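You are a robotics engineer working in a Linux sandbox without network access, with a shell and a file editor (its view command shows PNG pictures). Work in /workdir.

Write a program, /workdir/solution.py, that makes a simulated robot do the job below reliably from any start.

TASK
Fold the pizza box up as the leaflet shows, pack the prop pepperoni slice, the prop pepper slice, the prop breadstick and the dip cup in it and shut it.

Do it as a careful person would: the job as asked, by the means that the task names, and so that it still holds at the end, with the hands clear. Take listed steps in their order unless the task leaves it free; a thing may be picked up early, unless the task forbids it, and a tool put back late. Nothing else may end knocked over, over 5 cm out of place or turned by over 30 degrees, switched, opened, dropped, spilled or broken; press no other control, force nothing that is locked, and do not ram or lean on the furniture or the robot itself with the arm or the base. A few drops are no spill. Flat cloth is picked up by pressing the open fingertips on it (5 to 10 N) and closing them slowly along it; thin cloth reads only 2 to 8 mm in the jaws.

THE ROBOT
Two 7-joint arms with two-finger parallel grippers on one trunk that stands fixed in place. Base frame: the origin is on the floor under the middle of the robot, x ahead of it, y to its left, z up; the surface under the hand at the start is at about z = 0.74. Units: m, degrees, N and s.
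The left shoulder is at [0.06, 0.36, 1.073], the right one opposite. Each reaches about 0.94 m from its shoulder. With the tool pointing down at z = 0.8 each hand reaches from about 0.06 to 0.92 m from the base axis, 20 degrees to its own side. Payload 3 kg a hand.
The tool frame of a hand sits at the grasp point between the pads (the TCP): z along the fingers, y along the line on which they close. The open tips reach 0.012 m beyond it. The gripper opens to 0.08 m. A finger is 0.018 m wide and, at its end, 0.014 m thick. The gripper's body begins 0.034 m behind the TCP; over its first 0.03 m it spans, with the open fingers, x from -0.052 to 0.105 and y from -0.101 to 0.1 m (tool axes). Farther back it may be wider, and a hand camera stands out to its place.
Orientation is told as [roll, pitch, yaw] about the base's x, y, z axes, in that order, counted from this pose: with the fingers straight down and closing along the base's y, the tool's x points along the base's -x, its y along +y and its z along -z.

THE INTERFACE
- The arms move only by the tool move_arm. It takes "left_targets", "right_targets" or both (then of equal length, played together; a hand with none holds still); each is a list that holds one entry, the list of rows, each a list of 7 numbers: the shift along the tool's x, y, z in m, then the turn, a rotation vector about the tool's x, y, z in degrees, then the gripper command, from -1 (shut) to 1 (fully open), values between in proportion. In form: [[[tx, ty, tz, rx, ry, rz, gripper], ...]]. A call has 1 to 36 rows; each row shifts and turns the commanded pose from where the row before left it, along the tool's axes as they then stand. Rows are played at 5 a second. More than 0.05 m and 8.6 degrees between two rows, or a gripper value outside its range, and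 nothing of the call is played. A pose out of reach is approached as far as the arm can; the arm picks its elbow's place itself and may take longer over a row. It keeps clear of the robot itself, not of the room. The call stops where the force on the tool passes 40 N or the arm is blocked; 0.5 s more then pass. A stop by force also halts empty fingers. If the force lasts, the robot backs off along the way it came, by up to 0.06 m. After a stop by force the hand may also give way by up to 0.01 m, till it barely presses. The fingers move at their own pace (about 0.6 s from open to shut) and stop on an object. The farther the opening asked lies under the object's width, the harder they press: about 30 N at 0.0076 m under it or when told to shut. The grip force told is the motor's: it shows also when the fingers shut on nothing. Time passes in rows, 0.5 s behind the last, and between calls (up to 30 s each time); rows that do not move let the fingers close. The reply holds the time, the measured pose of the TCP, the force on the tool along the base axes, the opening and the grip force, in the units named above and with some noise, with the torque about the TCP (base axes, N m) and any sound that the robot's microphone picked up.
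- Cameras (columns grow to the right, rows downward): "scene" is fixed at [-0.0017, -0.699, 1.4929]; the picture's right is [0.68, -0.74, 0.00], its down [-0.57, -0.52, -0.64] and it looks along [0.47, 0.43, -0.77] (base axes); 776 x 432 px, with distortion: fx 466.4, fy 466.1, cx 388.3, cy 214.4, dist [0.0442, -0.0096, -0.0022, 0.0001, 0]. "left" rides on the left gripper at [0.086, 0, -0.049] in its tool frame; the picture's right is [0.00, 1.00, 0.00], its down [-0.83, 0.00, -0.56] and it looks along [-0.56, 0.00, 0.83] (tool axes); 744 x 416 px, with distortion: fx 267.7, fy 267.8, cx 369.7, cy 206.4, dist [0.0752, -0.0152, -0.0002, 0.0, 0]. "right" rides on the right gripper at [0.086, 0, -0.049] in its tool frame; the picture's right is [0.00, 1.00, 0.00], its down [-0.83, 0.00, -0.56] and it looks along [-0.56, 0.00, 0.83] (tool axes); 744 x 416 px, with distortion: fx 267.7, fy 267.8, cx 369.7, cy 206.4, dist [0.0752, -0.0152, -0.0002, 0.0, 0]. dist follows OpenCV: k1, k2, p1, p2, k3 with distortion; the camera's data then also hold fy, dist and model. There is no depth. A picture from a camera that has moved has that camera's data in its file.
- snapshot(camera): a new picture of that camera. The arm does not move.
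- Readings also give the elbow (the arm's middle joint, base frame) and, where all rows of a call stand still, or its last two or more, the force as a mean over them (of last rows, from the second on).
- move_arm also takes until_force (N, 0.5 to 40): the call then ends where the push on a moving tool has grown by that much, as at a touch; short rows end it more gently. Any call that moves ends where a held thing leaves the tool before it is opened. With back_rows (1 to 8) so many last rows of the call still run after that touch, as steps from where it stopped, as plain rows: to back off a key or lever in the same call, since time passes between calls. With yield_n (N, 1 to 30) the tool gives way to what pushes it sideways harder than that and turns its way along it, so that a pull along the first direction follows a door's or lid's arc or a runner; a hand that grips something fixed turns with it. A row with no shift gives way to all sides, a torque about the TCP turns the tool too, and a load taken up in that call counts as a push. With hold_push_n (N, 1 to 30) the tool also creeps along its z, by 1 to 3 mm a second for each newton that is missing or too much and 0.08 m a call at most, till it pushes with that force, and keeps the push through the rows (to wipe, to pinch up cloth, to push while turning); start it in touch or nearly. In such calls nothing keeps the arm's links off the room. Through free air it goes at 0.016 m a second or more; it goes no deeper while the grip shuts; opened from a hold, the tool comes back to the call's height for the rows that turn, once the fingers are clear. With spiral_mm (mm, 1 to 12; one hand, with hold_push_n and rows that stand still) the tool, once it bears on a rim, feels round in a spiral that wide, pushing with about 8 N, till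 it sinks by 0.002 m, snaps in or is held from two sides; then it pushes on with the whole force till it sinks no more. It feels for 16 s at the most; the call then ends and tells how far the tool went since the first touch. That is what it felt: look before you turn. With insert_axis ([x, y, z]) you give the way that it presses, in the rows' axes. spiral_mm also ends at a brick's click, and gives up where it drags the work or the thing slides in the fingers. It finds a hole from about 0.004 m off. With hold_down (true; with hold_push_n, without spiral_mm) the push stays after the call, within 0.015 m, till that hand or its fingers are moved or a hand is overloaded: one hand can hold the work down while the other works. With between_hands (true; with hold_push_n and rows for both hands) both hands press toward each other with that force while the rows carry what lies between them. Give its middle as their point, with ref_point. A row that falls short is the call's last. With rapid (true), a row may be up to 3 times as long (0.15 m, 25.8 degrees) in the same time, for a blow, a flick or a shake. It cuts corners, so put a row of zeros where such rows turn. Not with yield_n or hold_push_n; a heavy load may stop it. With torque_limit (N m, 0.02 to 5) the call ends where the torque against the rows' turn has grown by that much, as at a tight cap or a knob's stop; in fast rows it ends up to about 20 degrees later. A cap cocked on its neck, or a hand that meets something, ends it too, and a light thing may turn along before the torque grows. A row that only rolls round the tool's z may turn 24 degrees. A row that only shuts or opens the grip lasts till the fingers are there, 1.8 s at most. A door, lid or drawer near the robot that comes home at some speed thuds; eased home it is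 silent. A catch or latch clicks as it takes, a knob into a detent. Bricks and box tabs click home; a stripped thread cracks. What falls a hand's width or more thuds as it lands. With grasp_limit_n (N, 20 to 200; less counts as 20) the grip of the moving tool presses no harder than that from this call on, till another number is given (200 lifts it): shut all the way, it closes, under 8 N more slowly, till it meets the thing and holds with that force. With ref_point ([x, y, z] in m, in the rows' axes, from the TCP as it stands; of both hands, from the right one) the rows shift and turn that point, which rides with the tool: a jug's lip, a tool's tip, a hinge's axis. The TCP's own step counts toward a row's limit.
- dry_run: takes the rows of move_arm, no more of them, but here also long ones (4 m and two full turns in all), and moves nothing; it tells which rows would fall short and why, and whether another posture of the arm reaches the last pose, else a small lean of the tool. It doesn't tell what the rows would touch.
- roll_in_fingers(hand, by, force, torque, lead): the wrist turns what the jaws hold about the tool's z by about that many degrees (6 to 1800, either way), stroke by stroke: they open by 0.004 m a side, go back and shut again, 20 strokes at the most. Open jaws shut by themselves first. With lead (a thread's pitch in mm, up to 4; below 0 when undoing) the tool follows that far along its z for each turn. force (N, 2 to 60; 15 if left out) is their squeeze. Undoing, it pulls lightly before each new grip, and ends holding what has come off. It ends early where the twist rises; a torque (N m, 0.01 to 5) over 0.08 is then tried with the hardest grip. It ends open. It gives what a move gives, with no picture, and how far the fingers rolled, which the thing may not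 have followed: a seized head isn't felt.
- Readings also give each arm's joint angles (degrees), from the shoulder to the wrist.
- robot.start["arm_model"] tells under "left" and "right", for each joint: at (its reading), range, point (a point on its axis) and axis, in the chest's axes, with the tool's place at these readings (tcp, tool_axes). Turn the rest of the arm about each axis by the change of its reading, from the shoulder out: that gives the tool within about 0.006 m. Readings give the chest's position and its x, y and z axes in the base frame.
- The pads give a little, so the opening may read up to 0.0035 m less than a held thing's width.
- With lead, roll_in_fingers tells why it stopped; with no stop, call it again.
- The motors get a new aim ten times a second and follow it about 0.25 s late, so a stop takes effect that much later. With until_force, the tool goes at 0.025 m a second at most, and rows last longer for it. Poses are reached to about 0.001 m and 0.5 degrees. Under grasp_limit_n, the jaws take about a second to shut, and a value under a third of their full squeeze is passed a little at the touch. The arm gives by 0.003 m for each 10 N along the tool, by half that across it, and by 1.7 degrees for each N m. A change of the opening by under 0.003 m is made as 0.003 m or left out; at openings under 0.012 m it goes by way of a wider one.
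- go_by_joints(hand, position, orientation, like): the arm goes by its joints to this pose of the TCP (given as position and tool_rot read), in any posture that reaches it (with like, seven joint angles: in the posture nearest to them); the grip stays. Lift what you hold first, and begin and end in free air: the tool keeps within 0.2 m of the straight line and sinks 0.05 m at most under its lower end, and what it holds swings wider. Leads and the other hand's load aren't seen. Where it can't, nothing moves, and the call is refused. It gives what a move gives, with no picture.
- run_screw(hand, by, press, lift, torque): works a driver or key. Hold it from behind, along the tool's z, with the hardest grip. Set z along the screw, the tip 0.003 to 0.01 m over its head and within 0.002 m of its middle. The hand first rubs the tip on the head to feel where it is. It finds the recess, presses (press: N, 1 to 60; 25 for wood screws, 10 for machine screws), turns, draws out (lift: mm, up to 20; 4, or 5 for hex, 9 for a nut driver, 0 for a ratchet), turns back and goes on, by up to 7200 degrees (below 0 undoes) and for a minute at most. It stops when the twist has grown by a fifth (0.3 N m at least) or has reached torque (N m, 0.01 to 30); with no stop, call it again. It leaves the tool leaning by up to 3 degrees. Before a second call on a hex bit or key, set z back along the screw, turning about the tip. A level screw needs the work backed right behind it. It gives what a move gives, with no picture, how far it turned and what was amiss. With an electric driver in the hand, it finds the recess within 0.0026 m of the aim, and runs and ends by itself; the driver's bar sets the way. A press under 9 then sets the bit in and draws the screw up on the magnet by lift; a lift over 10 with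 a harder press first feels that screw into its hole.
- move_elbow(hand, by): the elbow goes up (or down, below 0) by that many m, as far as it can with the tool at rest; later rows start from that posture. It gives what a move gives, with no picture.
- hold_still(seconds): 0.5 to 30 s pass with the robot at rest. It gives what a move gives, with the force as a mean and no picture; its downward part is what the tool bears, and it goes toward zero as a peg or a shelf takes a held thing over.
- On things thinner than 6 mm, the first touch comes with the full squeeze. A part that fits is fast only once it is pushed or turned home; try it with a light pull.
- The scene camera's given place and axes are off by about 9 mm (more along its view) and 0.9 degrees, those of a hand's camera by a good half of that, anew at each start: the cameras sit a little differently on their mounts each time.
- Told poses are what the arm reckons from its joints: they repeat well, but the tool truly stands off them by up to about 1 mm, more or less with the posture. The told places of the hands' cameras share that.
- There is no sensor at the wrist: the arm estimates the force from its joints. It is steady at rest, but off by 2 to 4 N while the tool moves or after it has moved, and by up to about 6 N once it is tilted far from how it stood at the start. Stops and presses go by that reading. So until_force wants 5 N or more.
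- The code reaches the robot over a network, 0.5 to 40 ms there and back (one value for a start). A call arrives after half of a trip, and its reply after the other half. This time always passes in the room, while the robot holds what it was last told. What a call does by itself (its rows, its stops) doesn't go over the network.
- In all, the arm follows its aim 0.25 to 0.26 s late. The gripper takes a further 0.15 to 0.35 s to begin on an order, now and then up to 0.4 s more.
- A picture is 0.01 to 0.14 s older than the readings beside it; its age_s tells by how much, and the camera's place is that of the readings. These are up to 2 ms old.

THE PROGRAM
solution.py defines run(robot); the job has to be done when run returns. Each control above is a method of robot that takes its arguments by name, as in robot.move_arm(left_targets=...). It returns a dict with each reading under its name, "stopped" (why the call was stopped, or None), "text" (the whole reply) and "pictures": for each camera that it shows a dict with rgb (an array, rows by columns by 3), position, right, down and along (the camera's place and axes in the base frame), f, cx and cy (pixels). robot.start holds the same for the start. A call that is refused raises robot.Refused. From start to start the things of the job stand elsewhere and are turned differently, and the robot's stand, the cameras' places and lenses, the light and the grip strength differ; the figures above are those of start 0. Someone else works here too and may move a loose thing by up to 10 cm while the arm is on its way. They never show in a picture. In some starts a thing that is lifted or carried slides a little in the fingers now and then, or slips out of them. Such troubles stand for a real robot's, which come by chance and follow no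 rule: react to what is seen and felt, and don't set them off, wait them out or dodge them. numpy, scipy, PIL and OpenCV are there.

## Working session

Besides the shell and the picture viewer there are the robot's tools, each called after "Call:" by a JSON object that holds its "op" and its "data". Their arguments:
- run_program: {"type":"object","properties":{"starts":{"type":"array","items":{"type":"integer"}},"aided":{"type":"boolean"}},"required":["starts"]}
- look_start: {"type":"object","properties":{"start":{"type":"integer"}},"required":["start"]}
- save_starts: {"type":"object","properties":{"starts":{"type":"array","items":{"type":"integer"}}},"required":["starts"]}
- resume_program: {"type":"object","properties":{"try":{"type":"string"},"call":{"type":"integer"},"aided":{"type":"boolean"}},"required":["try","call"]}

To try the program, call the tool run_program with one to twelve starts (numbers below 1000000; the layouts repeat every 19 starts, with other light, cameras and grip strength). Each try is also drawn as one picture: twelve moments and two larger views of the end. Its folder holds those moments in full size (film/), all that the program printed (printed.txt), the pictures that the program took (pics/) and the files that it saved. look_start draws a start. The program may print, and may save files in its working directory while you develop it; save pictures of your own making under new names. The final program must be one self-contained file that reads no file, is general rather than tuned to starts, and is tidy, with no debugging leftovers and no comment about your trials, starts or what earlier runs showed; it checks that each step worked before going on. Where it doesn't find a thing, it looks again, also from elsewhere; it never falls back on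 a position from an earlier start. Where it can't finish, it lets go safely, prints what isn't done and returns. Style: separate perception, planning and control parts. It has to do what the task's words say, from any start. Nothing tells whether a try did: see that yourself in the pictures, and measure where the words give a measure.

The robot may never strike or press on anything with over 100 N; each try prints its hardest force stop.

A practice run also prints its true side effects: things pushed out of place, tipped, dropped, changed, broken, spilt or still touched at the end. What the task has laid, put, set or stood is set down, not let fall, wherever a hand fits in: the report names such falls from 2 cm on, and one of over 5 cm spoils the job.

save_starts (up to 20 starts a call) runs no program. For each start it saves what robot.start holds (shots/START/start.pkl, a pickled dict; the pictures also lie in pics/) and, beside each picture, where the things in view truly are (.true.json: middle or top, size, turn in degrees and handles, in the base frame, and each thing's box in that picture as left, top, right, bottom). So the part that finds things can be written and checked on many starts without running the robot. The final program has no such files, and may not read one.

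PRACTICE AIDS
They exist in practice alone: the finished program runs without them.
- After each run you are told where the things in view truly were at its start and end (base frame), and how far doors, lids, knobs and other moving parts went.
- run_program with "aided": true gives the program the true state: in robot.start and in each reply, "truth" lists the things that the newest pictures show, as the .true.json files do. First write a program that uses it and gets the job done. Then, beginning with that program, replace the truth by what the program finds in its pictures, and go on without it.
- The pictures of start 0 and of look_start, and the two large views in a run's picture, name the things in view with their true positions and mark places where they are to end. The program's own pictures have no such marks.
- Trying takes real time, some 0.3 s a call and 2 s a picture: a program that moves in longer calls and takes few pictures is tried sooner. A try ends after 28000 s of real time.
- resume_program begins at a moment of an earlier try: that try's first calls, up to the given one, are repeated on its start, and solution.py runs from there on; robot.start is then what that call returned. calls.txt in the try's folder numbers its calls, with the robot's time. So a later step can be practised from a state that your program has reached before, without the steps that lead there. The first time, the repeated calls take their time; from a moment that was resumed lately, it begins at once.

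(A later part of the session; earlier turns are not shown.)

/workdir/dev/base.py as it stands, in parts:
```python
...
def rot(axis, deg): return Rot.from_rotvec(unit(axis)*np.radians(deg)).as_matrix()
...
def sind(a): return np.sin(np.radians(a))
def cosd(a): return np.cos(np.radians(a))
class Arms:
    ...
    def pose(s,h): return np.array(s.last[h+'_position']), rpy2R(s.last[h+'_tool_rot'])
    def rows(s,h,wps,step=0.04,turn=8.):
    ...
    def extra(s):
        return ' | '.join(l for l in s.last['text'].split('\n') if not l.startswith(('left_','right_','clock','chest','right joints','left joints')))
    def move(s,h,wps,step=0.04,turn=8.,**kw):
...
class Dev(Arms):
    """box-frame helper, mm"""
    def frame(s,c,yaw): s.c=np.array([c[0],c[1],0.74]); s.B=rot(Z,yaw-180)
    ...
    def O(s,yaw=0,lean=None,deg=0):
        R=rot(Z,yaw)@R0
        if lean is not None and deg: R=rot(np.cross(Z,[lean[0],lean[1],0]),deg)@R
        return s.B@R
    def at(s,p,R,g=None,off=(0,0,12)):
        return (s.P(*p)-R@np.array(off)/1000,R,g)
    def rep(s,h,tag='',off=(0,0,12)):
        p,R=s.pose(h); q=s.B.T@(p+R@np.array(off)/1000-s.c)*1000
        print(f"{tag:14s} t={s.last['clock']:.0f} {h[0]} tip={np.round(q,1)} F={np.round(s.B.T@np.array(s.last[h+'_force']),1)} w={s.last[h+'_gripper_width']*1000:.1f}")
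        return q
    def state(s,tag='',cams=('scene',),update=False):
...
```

View /workdir/v/a.png

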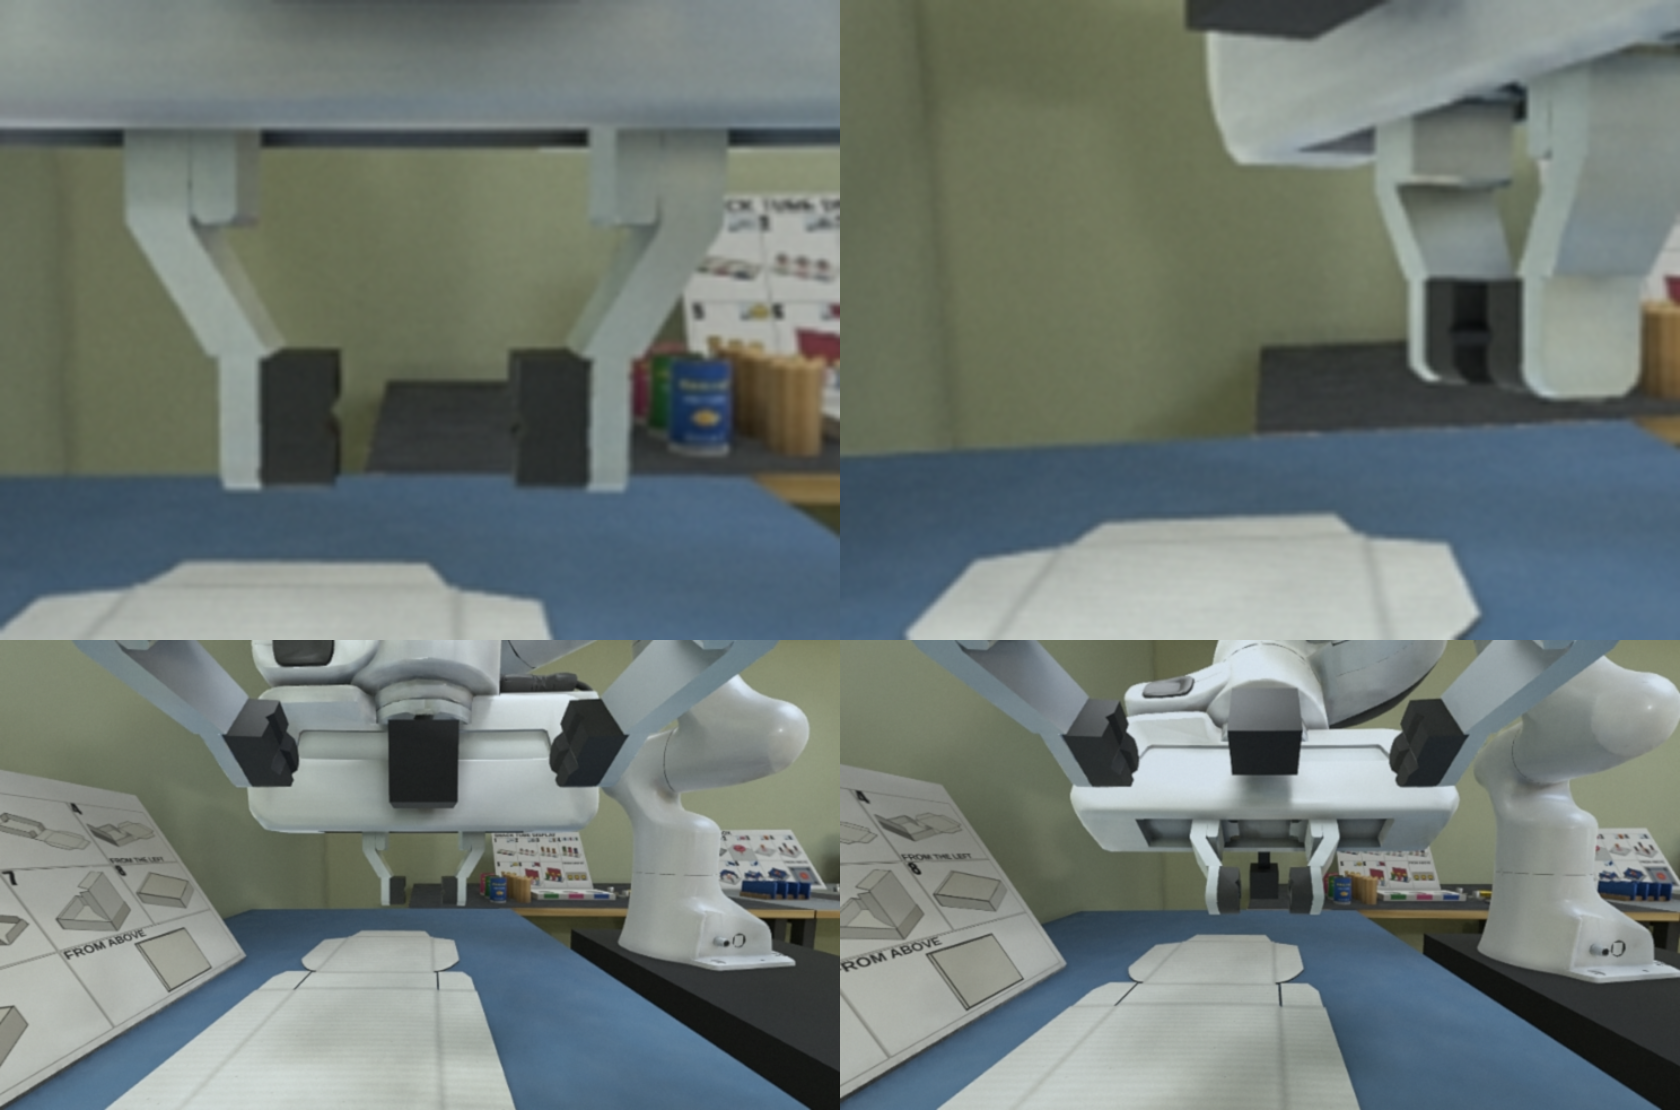

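```bash
cd /workdir
cat > dev/e1.py <<'EOF'
def run(robot):
    A=Dev(robot); A.frame([0.577,-0.093],178.35)
    Rl=A.O(0,(1,0),20); Rr=A.O(90)
    A.move('right',[A.at((-165,-90,120),Rr,1)])
    A.move('left',[A.at((20,110,150),Rl,1),A.at((20,110,10),Rl)])
    A.move('left',[(None,None)]*12,hold_push_n=25,hold_down=True); A.rep('left','hold')
    # which pad is the outer one
    Rr=A.O(-90,(-1,0),3)
    A.move('right',[A.at((-120,-70,120),Rr,1)])
    s=np.sign((A.B.T@Rr[:,1])[0]); off=(0,-s*40,12)
    A.move('right',[A.at((-150,-70,12),Rr,off=off),A.at((-150,-70,1),Rr,off=off)]); A.rep('right','above',off)
    for u in (-143,-142,-141,-140,-139,-138):
        A.move('right',[A.at((u,-70,1),Rr,off=off),(None,None),(None,None)]); q=A.rep('right',f'edge {u}',off)
    A.rep('left','hold')
    A.state()
    u0=-138; r=49.5; z0=1
    for a0,a1 in [(0,5),(5,15),(15,30),(30,60)]:
        A.move('right',[A.at((u0+r*(1-cosd(a)),-70,z0+r*sind(a)),Rr,off=off) for a in np.linspace(a0,a1,6)[1:]]); A.rep('right',f'arc{a1}',off)
        A.state()
    A.move('right',[A.at((u0-10,-70,50),Rr,off=off)]); A.state('released')
EOF
cat dev/base.py dev/e1.py > solution.py
```

```text
(no output)
```

Call:
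{"op": "run_program", "data": {"starts": [4], "aided": true}}

```text
start 4: the program ran to its end; ended at 31 s after 22 calls; force stops 0; side effects: pizza is still touched; pizza roll is still touched; pizza inner is still touched; picture: runs/007_start4/film.png
truly, at the start (base frame, m): pizza box middle [0.577, -0.093, 0.741], turned 178.0 degrees; prop pepperoni slice middle [0.571, 0.389, 0.751], turned 32.0 degrees; pizza box inside top [0.577, -0.095, 0.743], turned 178.0 degrees; prop pepper slice middle [0.692, 0.187, 0.751], turned -151.0 degrees; prop breadstick middle [0.502, 0.203, 0.751], turned -101.0 degrees; dip cup middle [0.365, 0.243, 0.753], turned 131.0 degrees; pizza box right side middle [0.46, -0.09, 0.741], turned to 0.0 degrees (shut 90.0, open 0.0); pizza box right back ear middle [0.457, -0.211, 0.741], turned to 0.0 degrees (shut 90.0, open 0.0); pizza box back wall middle [0.574, -0.215, 0.741], turned to -0.0 degrees (shut 90.0, open 0.0); pizza box right front ear middle [0.463, 0.033, 0.741], turned to -0.0 degrees (shut 90.0, open 0.0); pizza box front wall middle [0.58, 0.029, 0.741], turned to -0.0 degrees (shut 90.0, open 0.0); pizza box right lid wing middle [0.463, -0.333, 0.741], turned to 0.0 degrees (shut 90.0, open 0.0); pizza box left side middle [0.694, -0.096, 0.741], turned to 0.0 degrees (shut 90.0, open 0.0); pizza box lid middle [0.57, -0.332, 0.741], turned to 0.0 degrees (shut 90.0, open 0.0); pizza box left back ear middle [0.691, -0.218, 0.741], turned to 0.0 degrees (shut 90.0, open 0.0); pizza box wall top middle [0.581, 0.058, 0.741], turned to -0.0 degrees (shut 90.0, open 0.0)
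truly, at the end (base frame, m): pizza box middle [0.579, -0.094, 0.741], turned 179.0 degrees; prop pepperoni slice middle [0.571, 0.389, 0.751], turned 32.0 degrees; pizza box inside top [0.579, -0.096, 0.743], turned 179.0 degrees; prop pepper slice middle [0.692, 0.187, 0.751], turned -151.0 degrees; prop breadstick middle [0.502, 0.203, 0.751], turned -101.0 degrees; pizza box front wall middle [0.581, 0.028, 0.741], turned to -0.0 degrees (shut 90.0, open 0.0); pizza box wall top middle [0.581, 0.057, 0.741], turned to -0.1 degrees (shut 90.0, open 0.0); pizza box inner wall middle [0.582, 0.086, 0.741], turned to 0.2 degrees (shut 90.0, open 0.0); pizza box right back ear middle [0.459, -0.214, 0.742], turned to 0.0 degrees (shut 90.0, open 0.0); pizza box right side middle [0.461, -0.092, 0.742], turned to 0.1 degrees (shut 90.0, open 0.0); pizza box left front ear middle [0.698, 0.027, 0.742], turned to 0.0 degrees (shut 90.0, open 0.0); pizza box back wall middle [0.576, -0.216, 0.742], turned to 0.0 degrees (shut 90.0, open 0.0); pizza box right front ear middle [0.464, 0.031, 0.742], turned to 0.0 degrees (shut 90.0, open 0.0); pizza box left side middle [0.696, -0.096, 0.741], turned to 0.0 degrees (shut 90.0, open 0.0); pizza box right lid wing middle [0.467, -0.335, 0.742], turned to -0.0 degrees (shut 90.0, open 0.0); pizza box lid middle [0.574, -0.333, 0.742], turned to -0.0 degrees (shut 90.0, open 0.0)
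truly, parts that move: pizza box right side turns from 90 (shut) to 0 (open) degrees: 0 at the start, 0 to 3.2 on the way, 0.1 at the end; pizza box right back ear turns from 90 (shut) to 0 (open) degrees: 0 at the start, 0 to 0 on the way, 0 at the end; pizza box back wall turns from 90 (shut) to 0 (open) degrees: -0 at the start, -0 to -0 on the way, 0 at the end; pizza box right front ear turns from 90 (shut) to 0 (open) degrees: -0 at the start, -0 to -0 on the way, 0 at the end; pizza box front wall turns from 90 (shut) to 0 (open) degrees: -0 at the start, -0 to -0 on the way, -0 at the end; pizza box right lid wing turns from 90 (shut) to 0 (open) degrees: 0 at the start, 0 to 0 on the way, -0 at the end; pizza box left side turns from 90 (shut) to 0 (open) degrees: 0 at the start, 0 to 0 on the way, 0 at the end; pizza box lid turns from 90 (shut) to 0 (open) degrees: 0 at the start, 0 to 0 on the way, -0 at the end
hold           t=9 l tip=[ 19.7 110.1   6.2] F=[-1.4  6.9 27.6] w=80.0
above          t=16 r tip=[-150.9  -70.1    1. ] F=[-0.2  0.1  0.6] w=80.0
edge -143      t=17 r tip=[-143.7  -70.4    0.9] F=[-0.6 -0.5 -0.6] w=80.0
edge -142      t=18 r tip=[-142.8  -69.3    0.7] F=[0.1 0.  0.6] w=80.0
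edge -141      t=19 r tip=[-142.5  -69.6    0.8] F=[-1.9  0.2 -0.1] w=80.0
edge -140      t=20 r tip=[-141.9  -70.2    0.7] F=[-3.8 -0.1 -0.1] w=80.0
edge -139      t=22 r tip=[-141.8  -70.3    0.7] F=[-5.3 -1.3  0.3] w=80.0
edge -138      t=23 r tip=[-141.1  -71.     0.7] F=[-6.6 -1.8  0.7] w=80.0
hold           t=23 l tip=[ 19.9 109.7   6.2] F=[-0.5  5.7 27. ] w=80.0
  STATE :  | box [1. 0. 1.] yaw 179.0 tilt 0
arc5           t=24 r tip=[-140.9  -70.8    3.4] F=[-6.2 -4.4 -2. ] w=80.0
  STATE : NearS=3 | box [1. 0. 1.] yaw 179.0 tilt 0
arc15          t=26 r tip=[-137.2  -69.6   13.2] F=[-1.2 -1.7  0.4] w=80.0
  STATE :  | box [ 2.  -0.9  1. ] yaw 179.0 tilt 0
arc30          t=28 r tip=[-131.9  -69.9   25.2] F=[-0.4  0.8  0.1] w=80.0
  STATE :  | box [ 2.  -0.9  1. ] yaw 179.0 tilt 0
arc60          t=29 r tip=[-113.6  -70.3   43.7] F=[-0.4 -0.   0.2] w=80.0
  STATE :  | box [ 2.  -0.9  1. ] yaw 179.0 tilt 0
  STATE released:  | box [ 2.  -0.9  1. ] yaw 179.0 tilt 0
```

```bash
cd /workdir; cat > dev/e1.py <<'EOF'
def run(robot):
    A=Dev(robot); A.frame([0.577,-0.093],178.35)
    Rl=A.O(-179,(1,0),15); Rr=A.O(90)
    A.move('right',[A.at((-220,-90,200),Rr,-1)])
    A.move('left',[A.at((45,150,200),A.O(-90),1),A.at((45,0,150),Rl,1),A.at((45,0,10),Rl)])
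    A.move('left',[(None,None)]*12,hold_push_n=28,hold_down=True); A.rep('left','hold')
    print(A.last['left_joint angles'])
    Rr=A.O(90,(-1,0),2)
    s=np.sign((A.B.T@Rr[:,1])[0]); off=(0,s*14.5,12)
    A.move('right',[A.at((-160,0,50),Rr,off=off),A.at((-150,0,12),Rr,off=off),A.at((-150,0,1),Rr,off=off)]); A.rep('right','above',off)
    for u in (-143,-141,-139,-137):
        A.move('right',[A.at((u,0,1),Rr,off=off),(None,None),(None,None)]); q=A.rep('right',f'edge {u}',off)
    A.rep('left','hold')
    A.state()
    u0=-137; r=49.5; z0=1
    for a0,a1 in [(0,5),(5,10),(10,20),(20,30),(30,50)]:
        A.move('right',[A.at((u0+r*(1-cosd(a)),0,z0+r*sind(a)),Rr,off=off) for a in np.linspace(a0,a1,4)[1:]]+[(None,None)]*2); A.rep('right',f'arc{a1}',off)
        A.state()
    A.move('right',[A.at((u0-10,0,50),Rr,off=off)]); A.state('released')
EOF
cat dev/base.py dev/e1.py > solution.py
```

```text
(no output)
```

Call:
{"op": "run_program", "data": {"starts": [4], "aided": true}}

```text
start 4: the program ran to its end; ended at 28 s after 21 calls; force stops 0; side effects: pizza is still touched; picture: runs/008_start4/film.png
truly, at the start (base frame, m): pizza box middle [0.577, -0.093, 0.741], turned 178.0 degrees; prop pepperoni slice middle [0.571, 0.389, 0.751], turned 32.0 degrees; pizza box inside top [0.577, -0.095, 0.743], turned 178.0 degrees; prop pepper slice middle [0.692, 0.187, 0.751], turned -151.0 degrees; prop breadstick middle [0.502, 0.203, 0.751], turned -101.0 degrees; dip cup middle [0.365, 0.243, 0.753], turned 131.0 degrees; pizza box right side middle [0.46, -0.09, 0.741], turned to 0.0 degrees (shut 90.0, open 0.0); pizza box right back ear middle [0.457, -0.211, 0.741], turned to 0.0 degrees (shut 90.0, open 0.0); pizza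 box back wall middle [0.574, -0.215, 0.741], turned to -0.0 degrees (shut 90.0, open 0.0); pizza box right front ear middle [0.463, 0.033, 0.741], turned to -0.0 degrees (shut 90.0, open 0.0); pizza box front wall middle [0.58, 0.029, 0.741], turned to -0.0 degrees (shut 90.0, open 0.0); pizza box right lid wing middle [0.463, -0.333, 0.741], turned to 0.0 degrees (shut 90.0, open 0.0); pizza box left side middle [0.694, -0.096, 0.741], turned to 0.0 degrees (shut 90.0, open 0.0); pizza box lid middle [0.57, -0.332, 0.741], turned to 0.0 degrees (shut 90.0, open 0.0); pizza box left back ear middle [0.691, -0.218, 0.741], turned to 0.0 degrees (shut 90.0, open 0.0); pizza box wall top middle [0.581, 0.058, 0.741], turned to -0.0 degrees (shut 90.0, open 0.0)
truly, at the end (base frame, m): pizza box middle [0.578, -0.094, 0.741], turned 179.0 degrees; prop pepperoni slice middle [0.571, 0.389, 0.751], turned 32.0 degrees; pizza box inside top [0.578, -0.096, 0.743], turned 179.0 degrees; prop pepper slice middle [0.692, 0.187, 0.751], turned -151.0 degrees; prop breadstick middle [0.502, 0.203, 0.751], turned -101.0 degrees; dip cup middle [0.365, 0.243, 0.753], turned 131.0 degrees; pizza box right side middle [0.463, -0.091, 0.75], turned to 19.9 degrees (shut 90.0, open 0.0); pizza box left side middle [0.696, -0.097, 0.741], turned to 0.1 degrees (shut 90.0, open 0.0); pizza box front wall middle [0.581, 0.028, 0.742], turned to 0.0 degrees (shut 90.0, open 0.0); pizza box back wall middle [0.575, -0.216, 0.741], turned to 0.1 degrees (shut 90.0, open 0.0); pizza box right front ear middle [0.466, 0.031, 0.75], turned to -0.0 degrees (shut 90.0, open 0.0); pizza box left front ear middle [0.698, 0.026, 0.742], turned to 0.0 degrees (shut 90.0, open 0.0); pizza box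 left back ear middle [0.692, -0.219, 0.742], turned to 0.1 degrees (shut 90.0, open 0.0); pizza box right back ear middle [0.46, -0.213, 0.75], turned to 0.0 degrees (shut 90.0, open 0.0); pizza box wall top middle [0.582, 0.057, 0.742], turned to -0.0 degrees (shut 90.0, open 0.0); pizza box inner wall middle [0.583, 0.085, 0.742], turned to -0.0 degrees (shut 90.0, open 0.0)
truly, parts that move: pizza box right side turns from 90 (shut) to 0 (open) degrees: 0 at the start, 0 to 48.1 on the way, 19.9 at the end; pizza box right back ear turns from 90 (shut) to 0 (open) degrees: 0 at the start, 0 to 0 on the way, 0 at the end; pizza box back wall turns from 90 (shut) to 0 (open) degrees: -0 at the start, -0 to 0.1 on the way, 0.1 at the end; pizza box right front ear turns from 90 (shut) to 0 (open) degrees: -0 at the start, -0 to -0 on the way, -0 at the end; pizza box front wall turns from 90 (shut) to 0 (open) degrees: -0 at the start, -0 to -0 on the way, 0 at the end; pizza box right lid wing turns from 90 (shut) to 0 (open) degrees: 0 at the start, 0 to 0 on the way, 0 at the end; pizza box left side turns from 90 (shut) to 0 (open) degrees: 0 at the start, 0 to 0.1 on the way, 0.1 at the end; pizza box lid turns from 90 (shut) to 0 (open) degrees: 0 at the start, 0 to 0 on the way, 0 at the end
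hold           t=12 l tip=[44.7 -0.5  5.6] F=[-6.3  7.6 31.1] w=79.7
[19.9, 68.6, 28.6, 61.1, -20.2, 67.1, -136.3]
above          t=15 r tip=[-149.8   -0.3    1. ] F=[-0.4  0.2  2.4] w=0.0
edge -143      t=16 r tip=[-142.9   -0.1    1.3] F=[-0.4 -0.7  1. ] w=0.0
edge -141      t=17 r tip=[-141.1    0.3    1. ] F=[-3.1  1.1 -0.1] w=0.0
edge -139      t=18 r tip=[-140.7   -0.1    0.9] F=[-5.   1.1 -0.7] w=0.0
edge -137      t=19 r tip=[-140.2   -0.2    0.6] F=[-9.2  0.8  0.6] w=0.0
hold           t=19 l tip=[45.3 -1.2  5.7] F=[-3.4  5.5 30. ] w=79.8
  STATE :  | box [ 1. -1.  1.] yaw 179.0 tilt 0
arc5           t=21 r tip=[-139.9   -0.9    2.8] F=[-8.3  1.9 -0.9] w=0.0
  STATE : NearS=2 | box [ 1. -1.  1.] yaw 179.0 tilt 0
arc10          t=22 r tip=[-139.2   -0.8    6.3] F=[-8.9  0.5 -2.2] w=0.0
  STATE : NearS=6 | box [ 1. -1.  1.] yaw 179.0 tilt 0
arc20          t=24 r tip=[-137.4   -1.1   14.7] F=[-9.2  1.2 -2.2] w=0.0
  STATE : NearS=16 | box [ 1. -1.  1.] yaw 179.0 tilt 0
arc30          t=26 r tip=[-134.1   -1.1   23.5] F=[-8.8 -1.5 -1.3] w=0.0
  STATE : NearS=26 | box [ 1. -1.  1.] yaw 179.0 tilt 0
arc50          t=27 r tip=[-122.2   -0.8   38.3] F=[-10.6  -2.2   3.5] w=0.0
  STATE : NearS=48 | box [ 1. -1.  1.] yaw 179.0 tilt 0
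  STATE released: NearS=20 | box [ 1. -1.  1.] yaw 179.0 tilt 0
```

```bash
cd /workdir
cat > dev/e1.py <<'EOF'
def run(robot):
    A=Dev(robot); A.frame([0.578,-0.094],178.6)
    Rr=A.O(90,(-1,0),12)
    s=np.sign((A.B.T@Rr[:,1])[0]); off=(0,s*14.5,12)
    def pt(a,r,t=1.4): return (-91.5-r*cosd(a)-t*sind(a),0,1.4+r*sind(a)-t*cosd(a))
    A.move('right',[A.at((-150,0,50),Rr,off=off),A.at((-150,0,12),Rr,off=off),A.at((-138,0,12),Rr,off=off),A.at((-120,0,33),Rr,off=off)],step=0.01); A.rep('right','in',off)
    A.state()
    for a in (90,105,120,120,120,135):
        A.move('right',[A.at(pt(b,38),Rr,off=off) for b in np.linspace(75,a,5)]+[(None,None)]*2); A.rep('right',f'arc{a}',off)
        A.state()
        if a==105: A.last=robot.hold_still(seconds=10); A.rep('right','waited',off)
        A.move('right',[A.at(pt(b,38),Rr,off=off) for b in np.linspace(a,65,5)]+[A.at((-125,0,33),Rr,off=off)]+[(None,None)]*2); A.rep('right','back',off)
        A.state('released')
    robot.hold_still(seconds=30); A.state('30s')
    robot.hold_still(seconds=30); A.state('60s')
EOF
cat dev/base.py dev/e1.py > solution.py
```

```text
(no output)
```

Call:
{"op": "resume_program", "data": {"try": "008_start4", "call": 20, "aided": true}}

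```text
start 4: the program ran to its end; ended at 114 s after 31 calls; force stops 0; side effects: pizza is still touched; pizza right side is still touched; picture: runs/009_start4/film.png
truly, at the start (base frame, m): pizza box middle [0.577, -0.093, 0.741], turned 178.0 degrees; prop pepperoni slice middle [0.571, 0.389, 0.751], turned 32.0 degrees; pizza box inside top [0.577, -0.095, 0.743], turned 178.0 degrees; prop pepper slice middle [0.692, 0.187, 0.751], turned -151.0 degrees; prop breadstick middle [0.502, 0.203, 0.751], turned -101.0 degrees; dip cup middle [0.365, 0.243, 0.753], turned 131.0 degrees; pizza box right side middle [0.46, -0.09, 0.741], turned to 0.0 degrees (shut 90.0, open 0.0); pizza box right back ear middle [0.457, -0.211, 0.741], turned to 0.0 degrees (shut 90.0, open 0.0); pizza box back wall middle [0.574, -0.215, 0.741], turned to -0.0 degrees (shut 90.0, open 0.0); pizza box right front ear middle [0.463, 0.033, 0.741], turned to -0.0 degrees (shut 90.0, open 0.0); pizza box front wall middle [0.58, 0.029, 0.741], turned to -0.0 degrees (shut 90.0, open 0.0); pizza box right lid wing middle [0.463, -0.333, 0.741], turned to 0.0 degrees (shut 90.0, open 0.0); pizza box left side middle [0.694, -0.096, 0.741], turned to 0.0 degrees (shut 90.0, open 0.0); pizza box lid middle [0.57, -0.332, 0.741], turned to 0.0 degrees (shut 90.0, open 0.0); pizza box left back ear middle [0.691, -0.218, 0.741], turned to 0.0 degrees (shut 90.0, open 0.0); pizza box wall top middle [0.581, 0.058, 0.741], turned to -0.0 degrees (shut 90.0, open 0.0)
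truly, at the end (base frame, m): pizza box middle [0.579, -0.094, 0.741], turned 179.0 degrees; prop pepperoni slice middle [0.571, 0.389, 0.751], turned 32.0 degrees; pizza box inside top [0.579, -0.096, 0.743], turned 179.0 degrees; prop pepper slice middle [0.692, 0.187, 0.751], turned -151.0 degrees; prop breadstick middle [0.502, 0.203, 0.751], turned -101.0 degrees; dip cup middle [0.365, 0.243, 0.753], turned 131.0 degrees; pizza box right side middle [0.48, -0.092, 0.766], turned to 73.8 degrees (shut 90.0, open 0.0); pizza box left side middle [0.696, -0.097, 0.742], turned to 0.1 degrees (shut 90.0, open 0.0); pizza box right back ear middle [0.477, -0.214, 0.766], turned to 0.0 degrees (shut 90.0, open 0.0); pizza box right front ear middle [0.483, 0.03, 0.766], turned to -0.0 degrees (shut 90.0, open 0.0); pizza box front wall middle [0.582, 0.028, 0.742], turned to 0.0 degrees (shut 90.0, open 0.0); pizza box back wall middle [0.576, -0.217, 0.741], turned to 0.1 degrees (shut 90.0, open 0.0); pizza box left front ear middle [0.699, 0.025, 0.742], turned to 0.0 degrees (shut 90.0, open 0.0); pizza box left back ear middle [0.693, -0.219, 0.742], turned to 0.1 degrees (shut 90.0, open 0.0); pizza box wall top middle [0.582, 0.057, 0.742], turned to -0.0 degrees (shut 90.0, open 0.0); pizza box inner wall middle [0.583, 0.085, 0.742], turned to -0.0 degrees (shut 90.0, open 0.0)
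truly, parts that move: pizza box right side turns from 90 (shut) to 0 (open) degrees: 0 at the start, 0 to 74.4 on the way, 73.8 at the end; pizza box right back ear turns from 90 (shut) to 0 (open) degrees: 0 at the start, 0 to 0 on the way, 0 at the end; pizza box back wall turns from 90 (shut) to 0 (open) degrees: -0 at the start, -0 to 0.1 on the way, 0.1 at the end; pizza box right front ear turns from 90 (shut) to 0 (open) degrees: -0 at the start, -0 to -0 on the way, -0 at the end; pizza box front wall turns from 90 (shut) to 0 (open) degrees: -0 at the start, -0 to -0 on the way, 0 at the end; pizza box right lid wing turns from 90 (shut) to 0 (open) degrees: 0 at the start, 0 to 0 on the way, 0 at the end; pizza box left side turns from 90 (shut) to 0 (open) degrees: 0 at the start, 0 to 0.1 on the way, 0.1 at the end; pizza box lid turns from 90 (shut) to 0 (open) degrees: 0 at the start, -0.1 to 0 on the way, -0.1 at the end
d as far as the arm can: row 1 (row 1: the arm would meet the other arm; short by 0.029 m and 0.0 degrees)
   !! off right [22.5358 -0.8615  4.2769] 0.14142134726240965
back           t=48 r tip=[-102.4   -0.3   37.3] F=[-3.3  2.3  2.5] w=0.0
  STATE released: NearS=74 | box [1. 0. 1.] yaw 179.0 tilt 0
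   !! right right hand out of reach, approached as far as the arm can: row 2 (row 2: the arm would meet the other arm; short by 0.008 m and 0.0 degrees)
   !! off right [-28.7365   0.3916   2.268 ] 0.14142134726240965
arc120         t=49 r tip=[-102.4   -0.3   37.3] F=[-3.4  2.2  2.5] w=0.0
  STATE : NearS=74 | box [1. 0. 1.] yaw 179.0 tilt 0
   !! right right hand out of reach, approached as far as the arm can: row 1 (row 1: the arm would meet the other arm; short by 0.029 m and 0.0 degrees)
   !! off right [22.5358 -0.8615  4.2769] 0.14142134726240965
back           t=49 r tip=[-102.4   -0.3   37.3] F=[-3.4  2.4  2.4] w=0.0
  STATE released: NearS=74 | box [1. 0. 1.] yaw 179.0 tilt 0
   !! right right hand out of reach, approached as far as the arm can: row 2 (row 2: the arm would meet the other arm; short by 0.008 m and 0.0 degrees)
   !! off right [-28.7365   0.3916   2.268 ] 0.09999999999997479
arc120         t=50 r tip=[-102.4   -0.3   37.3] F=[-3.1  2.3  2.3] w=0.0
  STATE : NearS=74 | box [1. 0. 1.] yaw 179.0 tilt 0
   !! right right hand out of reach, approached as far as the arm can: row 1 (row 1: the arm would meet the other arm; short by 0.029 m and 0.0 degrees)
   !! off right [22.5358 -0.8615  4.2769] 0.09999999999997479
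back           t=51 r tip=[-102.4   -0.3   37.3] F=[-3.5  2.2  2.1] w=0.0
  STATE released: NearS=74 | box [1. 0. 1.] yaw 179.0 tilt 0
   !! right right hand out of reach, approached as far as the arm can: row 2 (row 2: the arm would meet the other arm; short by 0.01 m and 0.0 degrees)
   !! off right [-36.8266   0.5893   8.0169] 0.09999999999997479
arc135         t=52 r tip=[-102.4   -0.3   37.3] F=[-3.3  2.1  2.3] w=0.0
  STATE : NearS=74 | box [1. 0. 1.] yaw 179.0 tilt 0
   !! right right hand out of reach, approached as far as the arm can: row 1 (row 1: the arm would meet the other arm; short by 0.038 m and 0.0 degrees)
   !! off right [22.5358 -0.9615  4.2769] 0.09999999999997479
back           t=53 r tip=[-102.4   -0.4   37.3] F=[-3.3  2.   2.4] w=0.0
  STATE released: NearS=74 | box [1. 0. 1.] yaw 179.0 tilt 0
  STATE 30s: NearS=74 | box [1. 0. 1.] yaw 179.0 tilt 0
  STATE 60s: NearS=74 | box [1. 0. 1.] yaw 179.0 tilt 0
```

```bash
cd /workdir; head -14 runs/009_start4/printed.txt | cut -c1-220
```

```text
in             t=31 r tip=[-123.6   -0.2   33.8] F=[-9.  -1.6  2.2] w=0.0
  STATE : NearS=47 | box [0. 0. 1.] yaw 179.0 tilt 0
   !! off right [-10.7546   0.7228  -0.4231] 0.20000000000002258
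arc90          t=33 r tip=[-103.7    0.5   39. ] F=[-5.2  0.4  2.7] w=0.0
  STATE : NearS=72 | box [0. 0. 1.] yaw 179.0 tilt 0
   !! right right hand out of reach, approached as far as the arm can: row 1 (row 1: the arm would meet the other arm; short by 0.011 m and 0.0 degrees)
   !! off right [21.3358 -0.0615  5.9769] 0.20000000000002258
back           t=34 r tip=[-103.7    0.5   39. ] F=[-5.   0.3  2.8] w=0.0
  STATE released: NearS=72 | box [0. 0. 1.] yaw 179.0 tilt 0
   !! right right hand out of reach, approached as far as the arm can: row 2 (row 2: the arm would meet the other arm; short by 0.004 m and 0.0 degrees)
   !! off right [-19.3345   0.9642  -0.6906] 0.30000000000001736
arc105         t=34 r tip=[-102.4    0.6   37.8] F=[-4.  -0.2  2.4] w=0.0
  STATE : NearS=74 | box [0. 0. 1.] yaw 179.0 tilt 0
waited         t=45 r tip=[-102.3    0.6   37.6] F=[-3.7 -0.3  2.3] w=0.0
```

View /workdir/runs/009_start4/film.png

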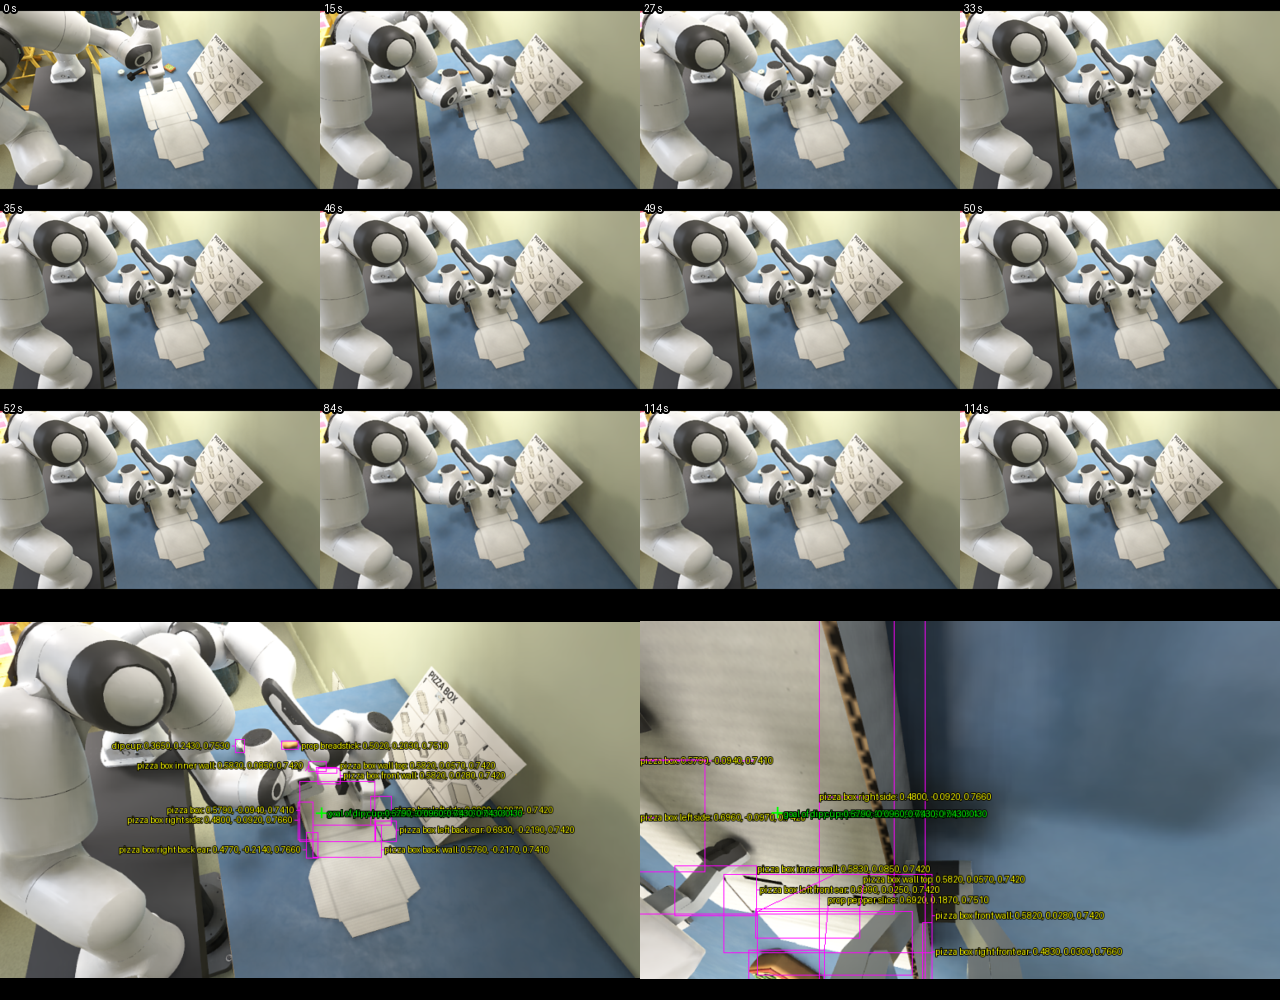

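```bash
cd /workdir
cat > dev/e1.py <<'EOF'
def run(robot):
    A=Dev(robot); A.frame([0.577,-0.093],178.35)
    Rl=A.O(-179,(1,0),12); Rr=A.O(90)
    A.move('right',[A.at((-220,-120,200),Rr,-1)])
    A.move('left',[A.at((45,150,200),A.O(-90),1),A.at((45,40,150),Rl,1),A.at((45,40,9),Rl)])
    A.move('left',[(None,None)]*12,hold_push_n=30,hold_down=True); A.rep('left','hold')
    Rr=A.O(90,(-1,0),2); V=-60
    s=np.sign((A.B.T@Rr[:,1])[0]); off=(0,s*14.5,12)
    def pt(a,r,t=1.4): return (-91.5-r*cosd(a)-t*sind(a),V,1.4+r*sind(a)-t*cosd(a))
    A.move('right',[A.at((-160,V,50),Rr,off=off),A.at((-147,V,12),Rr,off=off),A.at((-147,V,0.7),Rr,off=off)]); A.rep('right','above',off)
    A.move('right',[A.at((-137,V,0.7),Rr,off=off),(None,None),(None,None)],step=0.003); A.rep('right','edge',off)
    u0=-137; r=49.5; z0=1
    A.move('right',[A.at((u0+r*(1-cosd(a)),V,z0+r*sind(a)),Rr,off=off) for a in np.linspace(0,48,13)[1:]]); A.rep('right',f'arc',off)
    A.state()
    for a in (75,90,105,120,120,120,135):
        A.move('right',[A.at(pt(b,40),Rr,off=off) for b in np.linspace(60,a,6)]+[(None,None)]*2); A.rep('right',f'arc{a}',off)
        A.state()
        if a==105: A.last=robot.hold_still(seconds=10); A.rep('right','waited',off)
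        A.move('right',[A.at(pt(b,40),Rr,off=off) for b in np.linspace(a,65,5)[1:]]+[A.at((-135,V,35),Rr,off=off)]+[(None,None)]*2)
        A.state('released')
    robot.hold_still(seconds=30); A.state('30s')
    robot.hold_still(seconds=30); A.state('60s')
EOF
cat dev/base.py dev/e1.py > solution.py
```

```text
(no output)
```

Call:
{"op": "run_program", "data": {"starts": [4], "aided": true}}

```text
start 4: the program ran to its end; ended at 120 s after 40 calls; force stops 0; side effects: pizza is still touched; picture: runs/010_start4/film.png
truly, at the start (base frame, m): pizza box middle [0.577, -0.093, 0.741], turned 178.0 degrees; prop pepperoni slice middle [0.571, 0.389, 0.751], turned 32.0 degrees; pizza box inside top [0.577, -0.095, 0.743], turned 178.0 degrees; prop pepper slice middle [0.692, 0.187, 0.751], turned -151.0 degrees; prop breadstick middle [0.502, 0.203, 0.751], turned -101.0 degrees; dip cup middle [0.365, 0.243, 0.753], turned 131.0 degrees; pizza box right side middle [0.46, -0.09, 0.741], turned to 0.0 degrees (shut 90.0, open 0.0); pizza box right back ear middle [0.457, -0.211, 0.741], turned to 0.0 degrees (shut 90.0, open 0.0); pizza box back wall middle [0.574, -0.215, 0.741], turned to -0.0 degrees (shut 90.0, open 0.0); pizza box right front ear middle [0.463, 0.033, 0.741], turned to -0.0 degrees (shut 90.0, open 0.0); pizza box front wall middle [0.58, 0.029, 0.741], turned to -0.0 degrees (shut 90.0, open 0.0); pizza box right lid wing middle [0.463, -0.333, 0.741], turned to 0.0 degrees (shut 90.0, open 0.0); pizza box left side middle [0.694, -0.096, 0.741], turned to 0.0 degrees (shut 90.0, open 0.0); pizza box lid middle [0.57, -0.332, 0.741], turned to 0.0 degrees (shut 90.0, open 0.0); pizza box left back ear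 middle [0.691, -0.218, 0.741], turned to 0.0 degrees (shut 90.0, open 0.0); pizza box wall top middle [0.581, 0.058, 0.741], turned to -0.0 degrees (shut 90.0, open 0.0)
truly, at the end (base frame, m): pizza box middle [0.579, -0.095, 0.741], turned 179.0 degrees; prop pepperoni slice middle [0.571, 0.389, 0.751], turned 32.0 degrees; pizza box inside top [0.579, -0.096, 0.743], turned 179.0 degrees; prop pepper slice middle [0.692, 0.187, 0.751], turned -151.0 degrees; prop breadstick middle [0.502, 0.203, 0.751], turned -101.0 degrees; dip cup middle [0.365, 0.243, 0.753], turned 131.0 degrees; pizza box right side middle [0.462, -0.092, 0.741], turned to 0.0 degrees (shut 90.0, open 0.0); pizza box left side middle [0.696, -0.097, 0.742], turned to 0.1 degrees (shut 90.0, open 0.0); pizza box right back ear middle [0.459, -0.214, 0.742], turned to 0.0 degrees (shut 90.0, open 0.0); pizza box front wall middle [0.581, 0.028, 0.742], turned to 0.0 degrees (shut 90.0, open 0.0); pizza box left front ear middle [0.698, 0.025, 0.742], turned to 0.0 degrees (shut 90.0, open 0.0); pizza box wall top middle [0.582, 0.056, 0.742], turned to -0.0 degrees (shut 90.0, open 0.0); pizza box inner wall middle [0.583, 0.085, 0.742], turned to -0.0 degrees (shut 90.0, open 0.0); pizza box back wall middle [0.576, -0.217, 0.741], turned to 0.0 degrees (shut 90.0, open 0.0); pizza box left back ear middle [0.693, -0.219, 0.742], turned to 0.0 degrees (shut 90.0, open 0.0); pizza box right front ear middle [0.464, 0.03, 0.742], turned to 0.0 degrees (shut 90.0, open 0.0)
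truly, parts that move: pizza box right side turns from 90 (shut) to 0 (open) degrees: 0 at the start, 0 to 0 on the way, 0 at the end; pizza box right back ear turns from 90 (shut) to 0 (open) degrees: 0 at the start, 0 to 0.1 on the way, 0 at the end; pizza box back wall turns from 90 (shut) to 0 (open) degrees: -0 at the start, -0 to -0 on the way, 0 at the end; pizza box right front ear turns from 90 (shut) to 0 (open) degrees: -0 at the start, -0 to -0 on the way, 0 at the end; pizza box front wall turns from 90 (shut) to 0 (open) degrees: -0 at the start, -0 to -0 on the way, 0 at the end; pizza box right lid wing turns from 90 (shut) to 0 (open) degrees: 0 at the start, 0 to 0 on the way, 0 at the end; pizza box left side turns from 90 (shut) to 0 (open) degrees: 0 at the start, 0 to 0.1 on the way, 0.1 at the end; pizza box lid turns from 90 (shut) to 0 (open) degrees: 0 at the start, 0 to 0 on the way, 0 at the end
hold           t=12 l tip=[44.7 39.1  5.2] F=[-6.4  6.2 32.3] w=79.8
above          t=14 r tip=[-148.3  -59.8    1. ] F=[-2.8 -1.4 11.2] w=0.0
edge           t=16 r tip=[-140.2  -59.7    0.9] F=[-8.5 -0.3  4.8] w=0.0
arc            t=19 r tip=[-121.3  -60.    37.7] F=[-1.6  0.8  0.3] w=0.0
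  STATE :  | box [ 2.  -0.9  1. ] yaw 179.0 tilt 0
arc75          t=21 r tip=[-104.5  -60.4   39.5] F=[-0.5  0.9  0.6] w=0.0
  STATE :  | box [ 2.  -0.9  1. ] yaw 179.0 tilt 0
  STATE released:  | box [ 2.  -0.9  1. ] yaw 179.0 tilt 0
arc90          t=25 r tip=[-93.8 -59.8  41.3] F=[-1.6 -0.5  0.4] w=0.0
  STATE :  | box [ 2.  -0.9  1. ] yaw 179.0 tilt 0
  STATE released:  | box [ 2.  -0.9  1. ] yaw 179.0 tilt 0
arc105         t=29 r tip=[-83.8 -60.4  40.7] F=[-0.6  0.5  0.4] w=0.0
  STATE :  | box [ 2.  -0.9  1. ] yaw 179.0 tilt 0
waited         t=40 r tip=[-83.8 -60.4  40.7] F=[-0.5  0.5  0.2] w=0.0
  STATE released:  | box [ 2.  -0.9  1. ] yaw 179.0 tilt 0
arc120         t=44 r tip=[-74.1 -60.8  36.5] F=[-0.9 -1.  -0.1] w=0.0
  STATE :  | box [ 2.  -0.9  1. ] yaw 179.0 tilt 0
  STATE released:  | box [ 2.  -0.9  1. ] yaw 179.0 tilt 0
arc120         t=48 r tip=[-73.9 -60.3  36.6] F=[-1.6 -1.2  1.1] w=0.0
  STATE :  | box [ 2.  -0.9  1. ] yaw 179.0 tilt 0
  STATE released:  | box [ 2.  -0.9  1. ] yaw 179.0 tilt 0
arc120         t=52 r tip=[-74.  -60.6  37. ] F=[-1.  -1.4  0.9] w=0.0
  STATE :  | box [ 2.  -0.9  1. ] yaw 179.0 tilt 0
  STATE released:  | box [ 2.  -0.9  1. ] yaw 179.0 tilt 0
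arc135         t=57 r tip=[-65.6 -60.1  30.8] F=[-0.7 -0.8  1.1] w=0.0
  STATE :  | box [ 2.  -0.9  1. ] yaw 179.0 tilt 0
  STATE released:  | box [ 2.  -0.9  1. ] yaw 179.0 tilt 0
  STATE 30s:  | box [ 2.1 -1.9  1. ] yaw 179.0 tilt 0
  STATE 60s:  | box [ 2.1 -1.9  1. ] yaw 179.0 tilt 0
```

```bash
cd /workdir; cat > dev/e1.py <<'EOF'
def run(robot):
    A=Dev(robot); A.frame([0.577,-0.093],178.35)
    h='right'; V=0
    G=lambda w: w/40-1
    Rr=A.O(90,(-1,0),1.5)
    s=np.sign((A.B.T@Rr[:,1])[0])
    A.move('left',[A.at((0,350,250),A.O(0))])
    A.move(h,[A.at((-107,V,120),Rr,G(76)),A.at((-107,V,6),Rr)])
    def rep(t): A.rep(h,t); print('      ff',A.last[h+'_finger_force'],'tq',A.B.T@np.array(A.last[h+'_torque']), 'rot',A.last[h+'_tool_rot'])
    rep('above')
    A.move(h,[(None,None)]*10,hold_push_n=22); rep('press')
    for w in (72,68,64):
        A.move(h,[(None,None,G(w))]*3,hold_push_n=22); rep(f'w{w}')
    A.state()
    w=64; phi=-1.5
    for ph,wn in [(3,64),(8,61),(14,61),(20,58),(26,55),(30,52)]:
        n=3
        rows=[[0,0,0,-s*(ph-phi)/n*(-1),0,0,G(wn)] for i in range(n)]+[[0,0,0,0,0,0,G(wn)]]*2
        # sign check: top of the hand must lean to +u
        R=A.pose(h)[1]; Rn=R@rot(X,rows[0][3])
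        if (A.B.T@(-Rn[:,2]))[0]<(A.B.T@(-R[:,2]))[0]:
            for r in rows[:n]: r[3]*=-1
        A.last=robot.move_arm(right_targets=[rows],hold_push_n=22,ref_point=[0,float(s*(w/2+14.5))/1000,0.012]); print(A.extra())
        w=wn; phi=ph; rep(f'ph{ph}'); A.state()
    A.cmd[h]=A.pose(h); A.grip[h]=G(w)
    p,R=A.cmd[h]
    A.move(h,[(p+[0,0,0.005],R,1),(None,None),(None,None),(p+[0,0,0.08],R)]); A.state('rel')
EOF
cat dev/base.py dev/e1.py > solution.py
```

```text
(no output)
```

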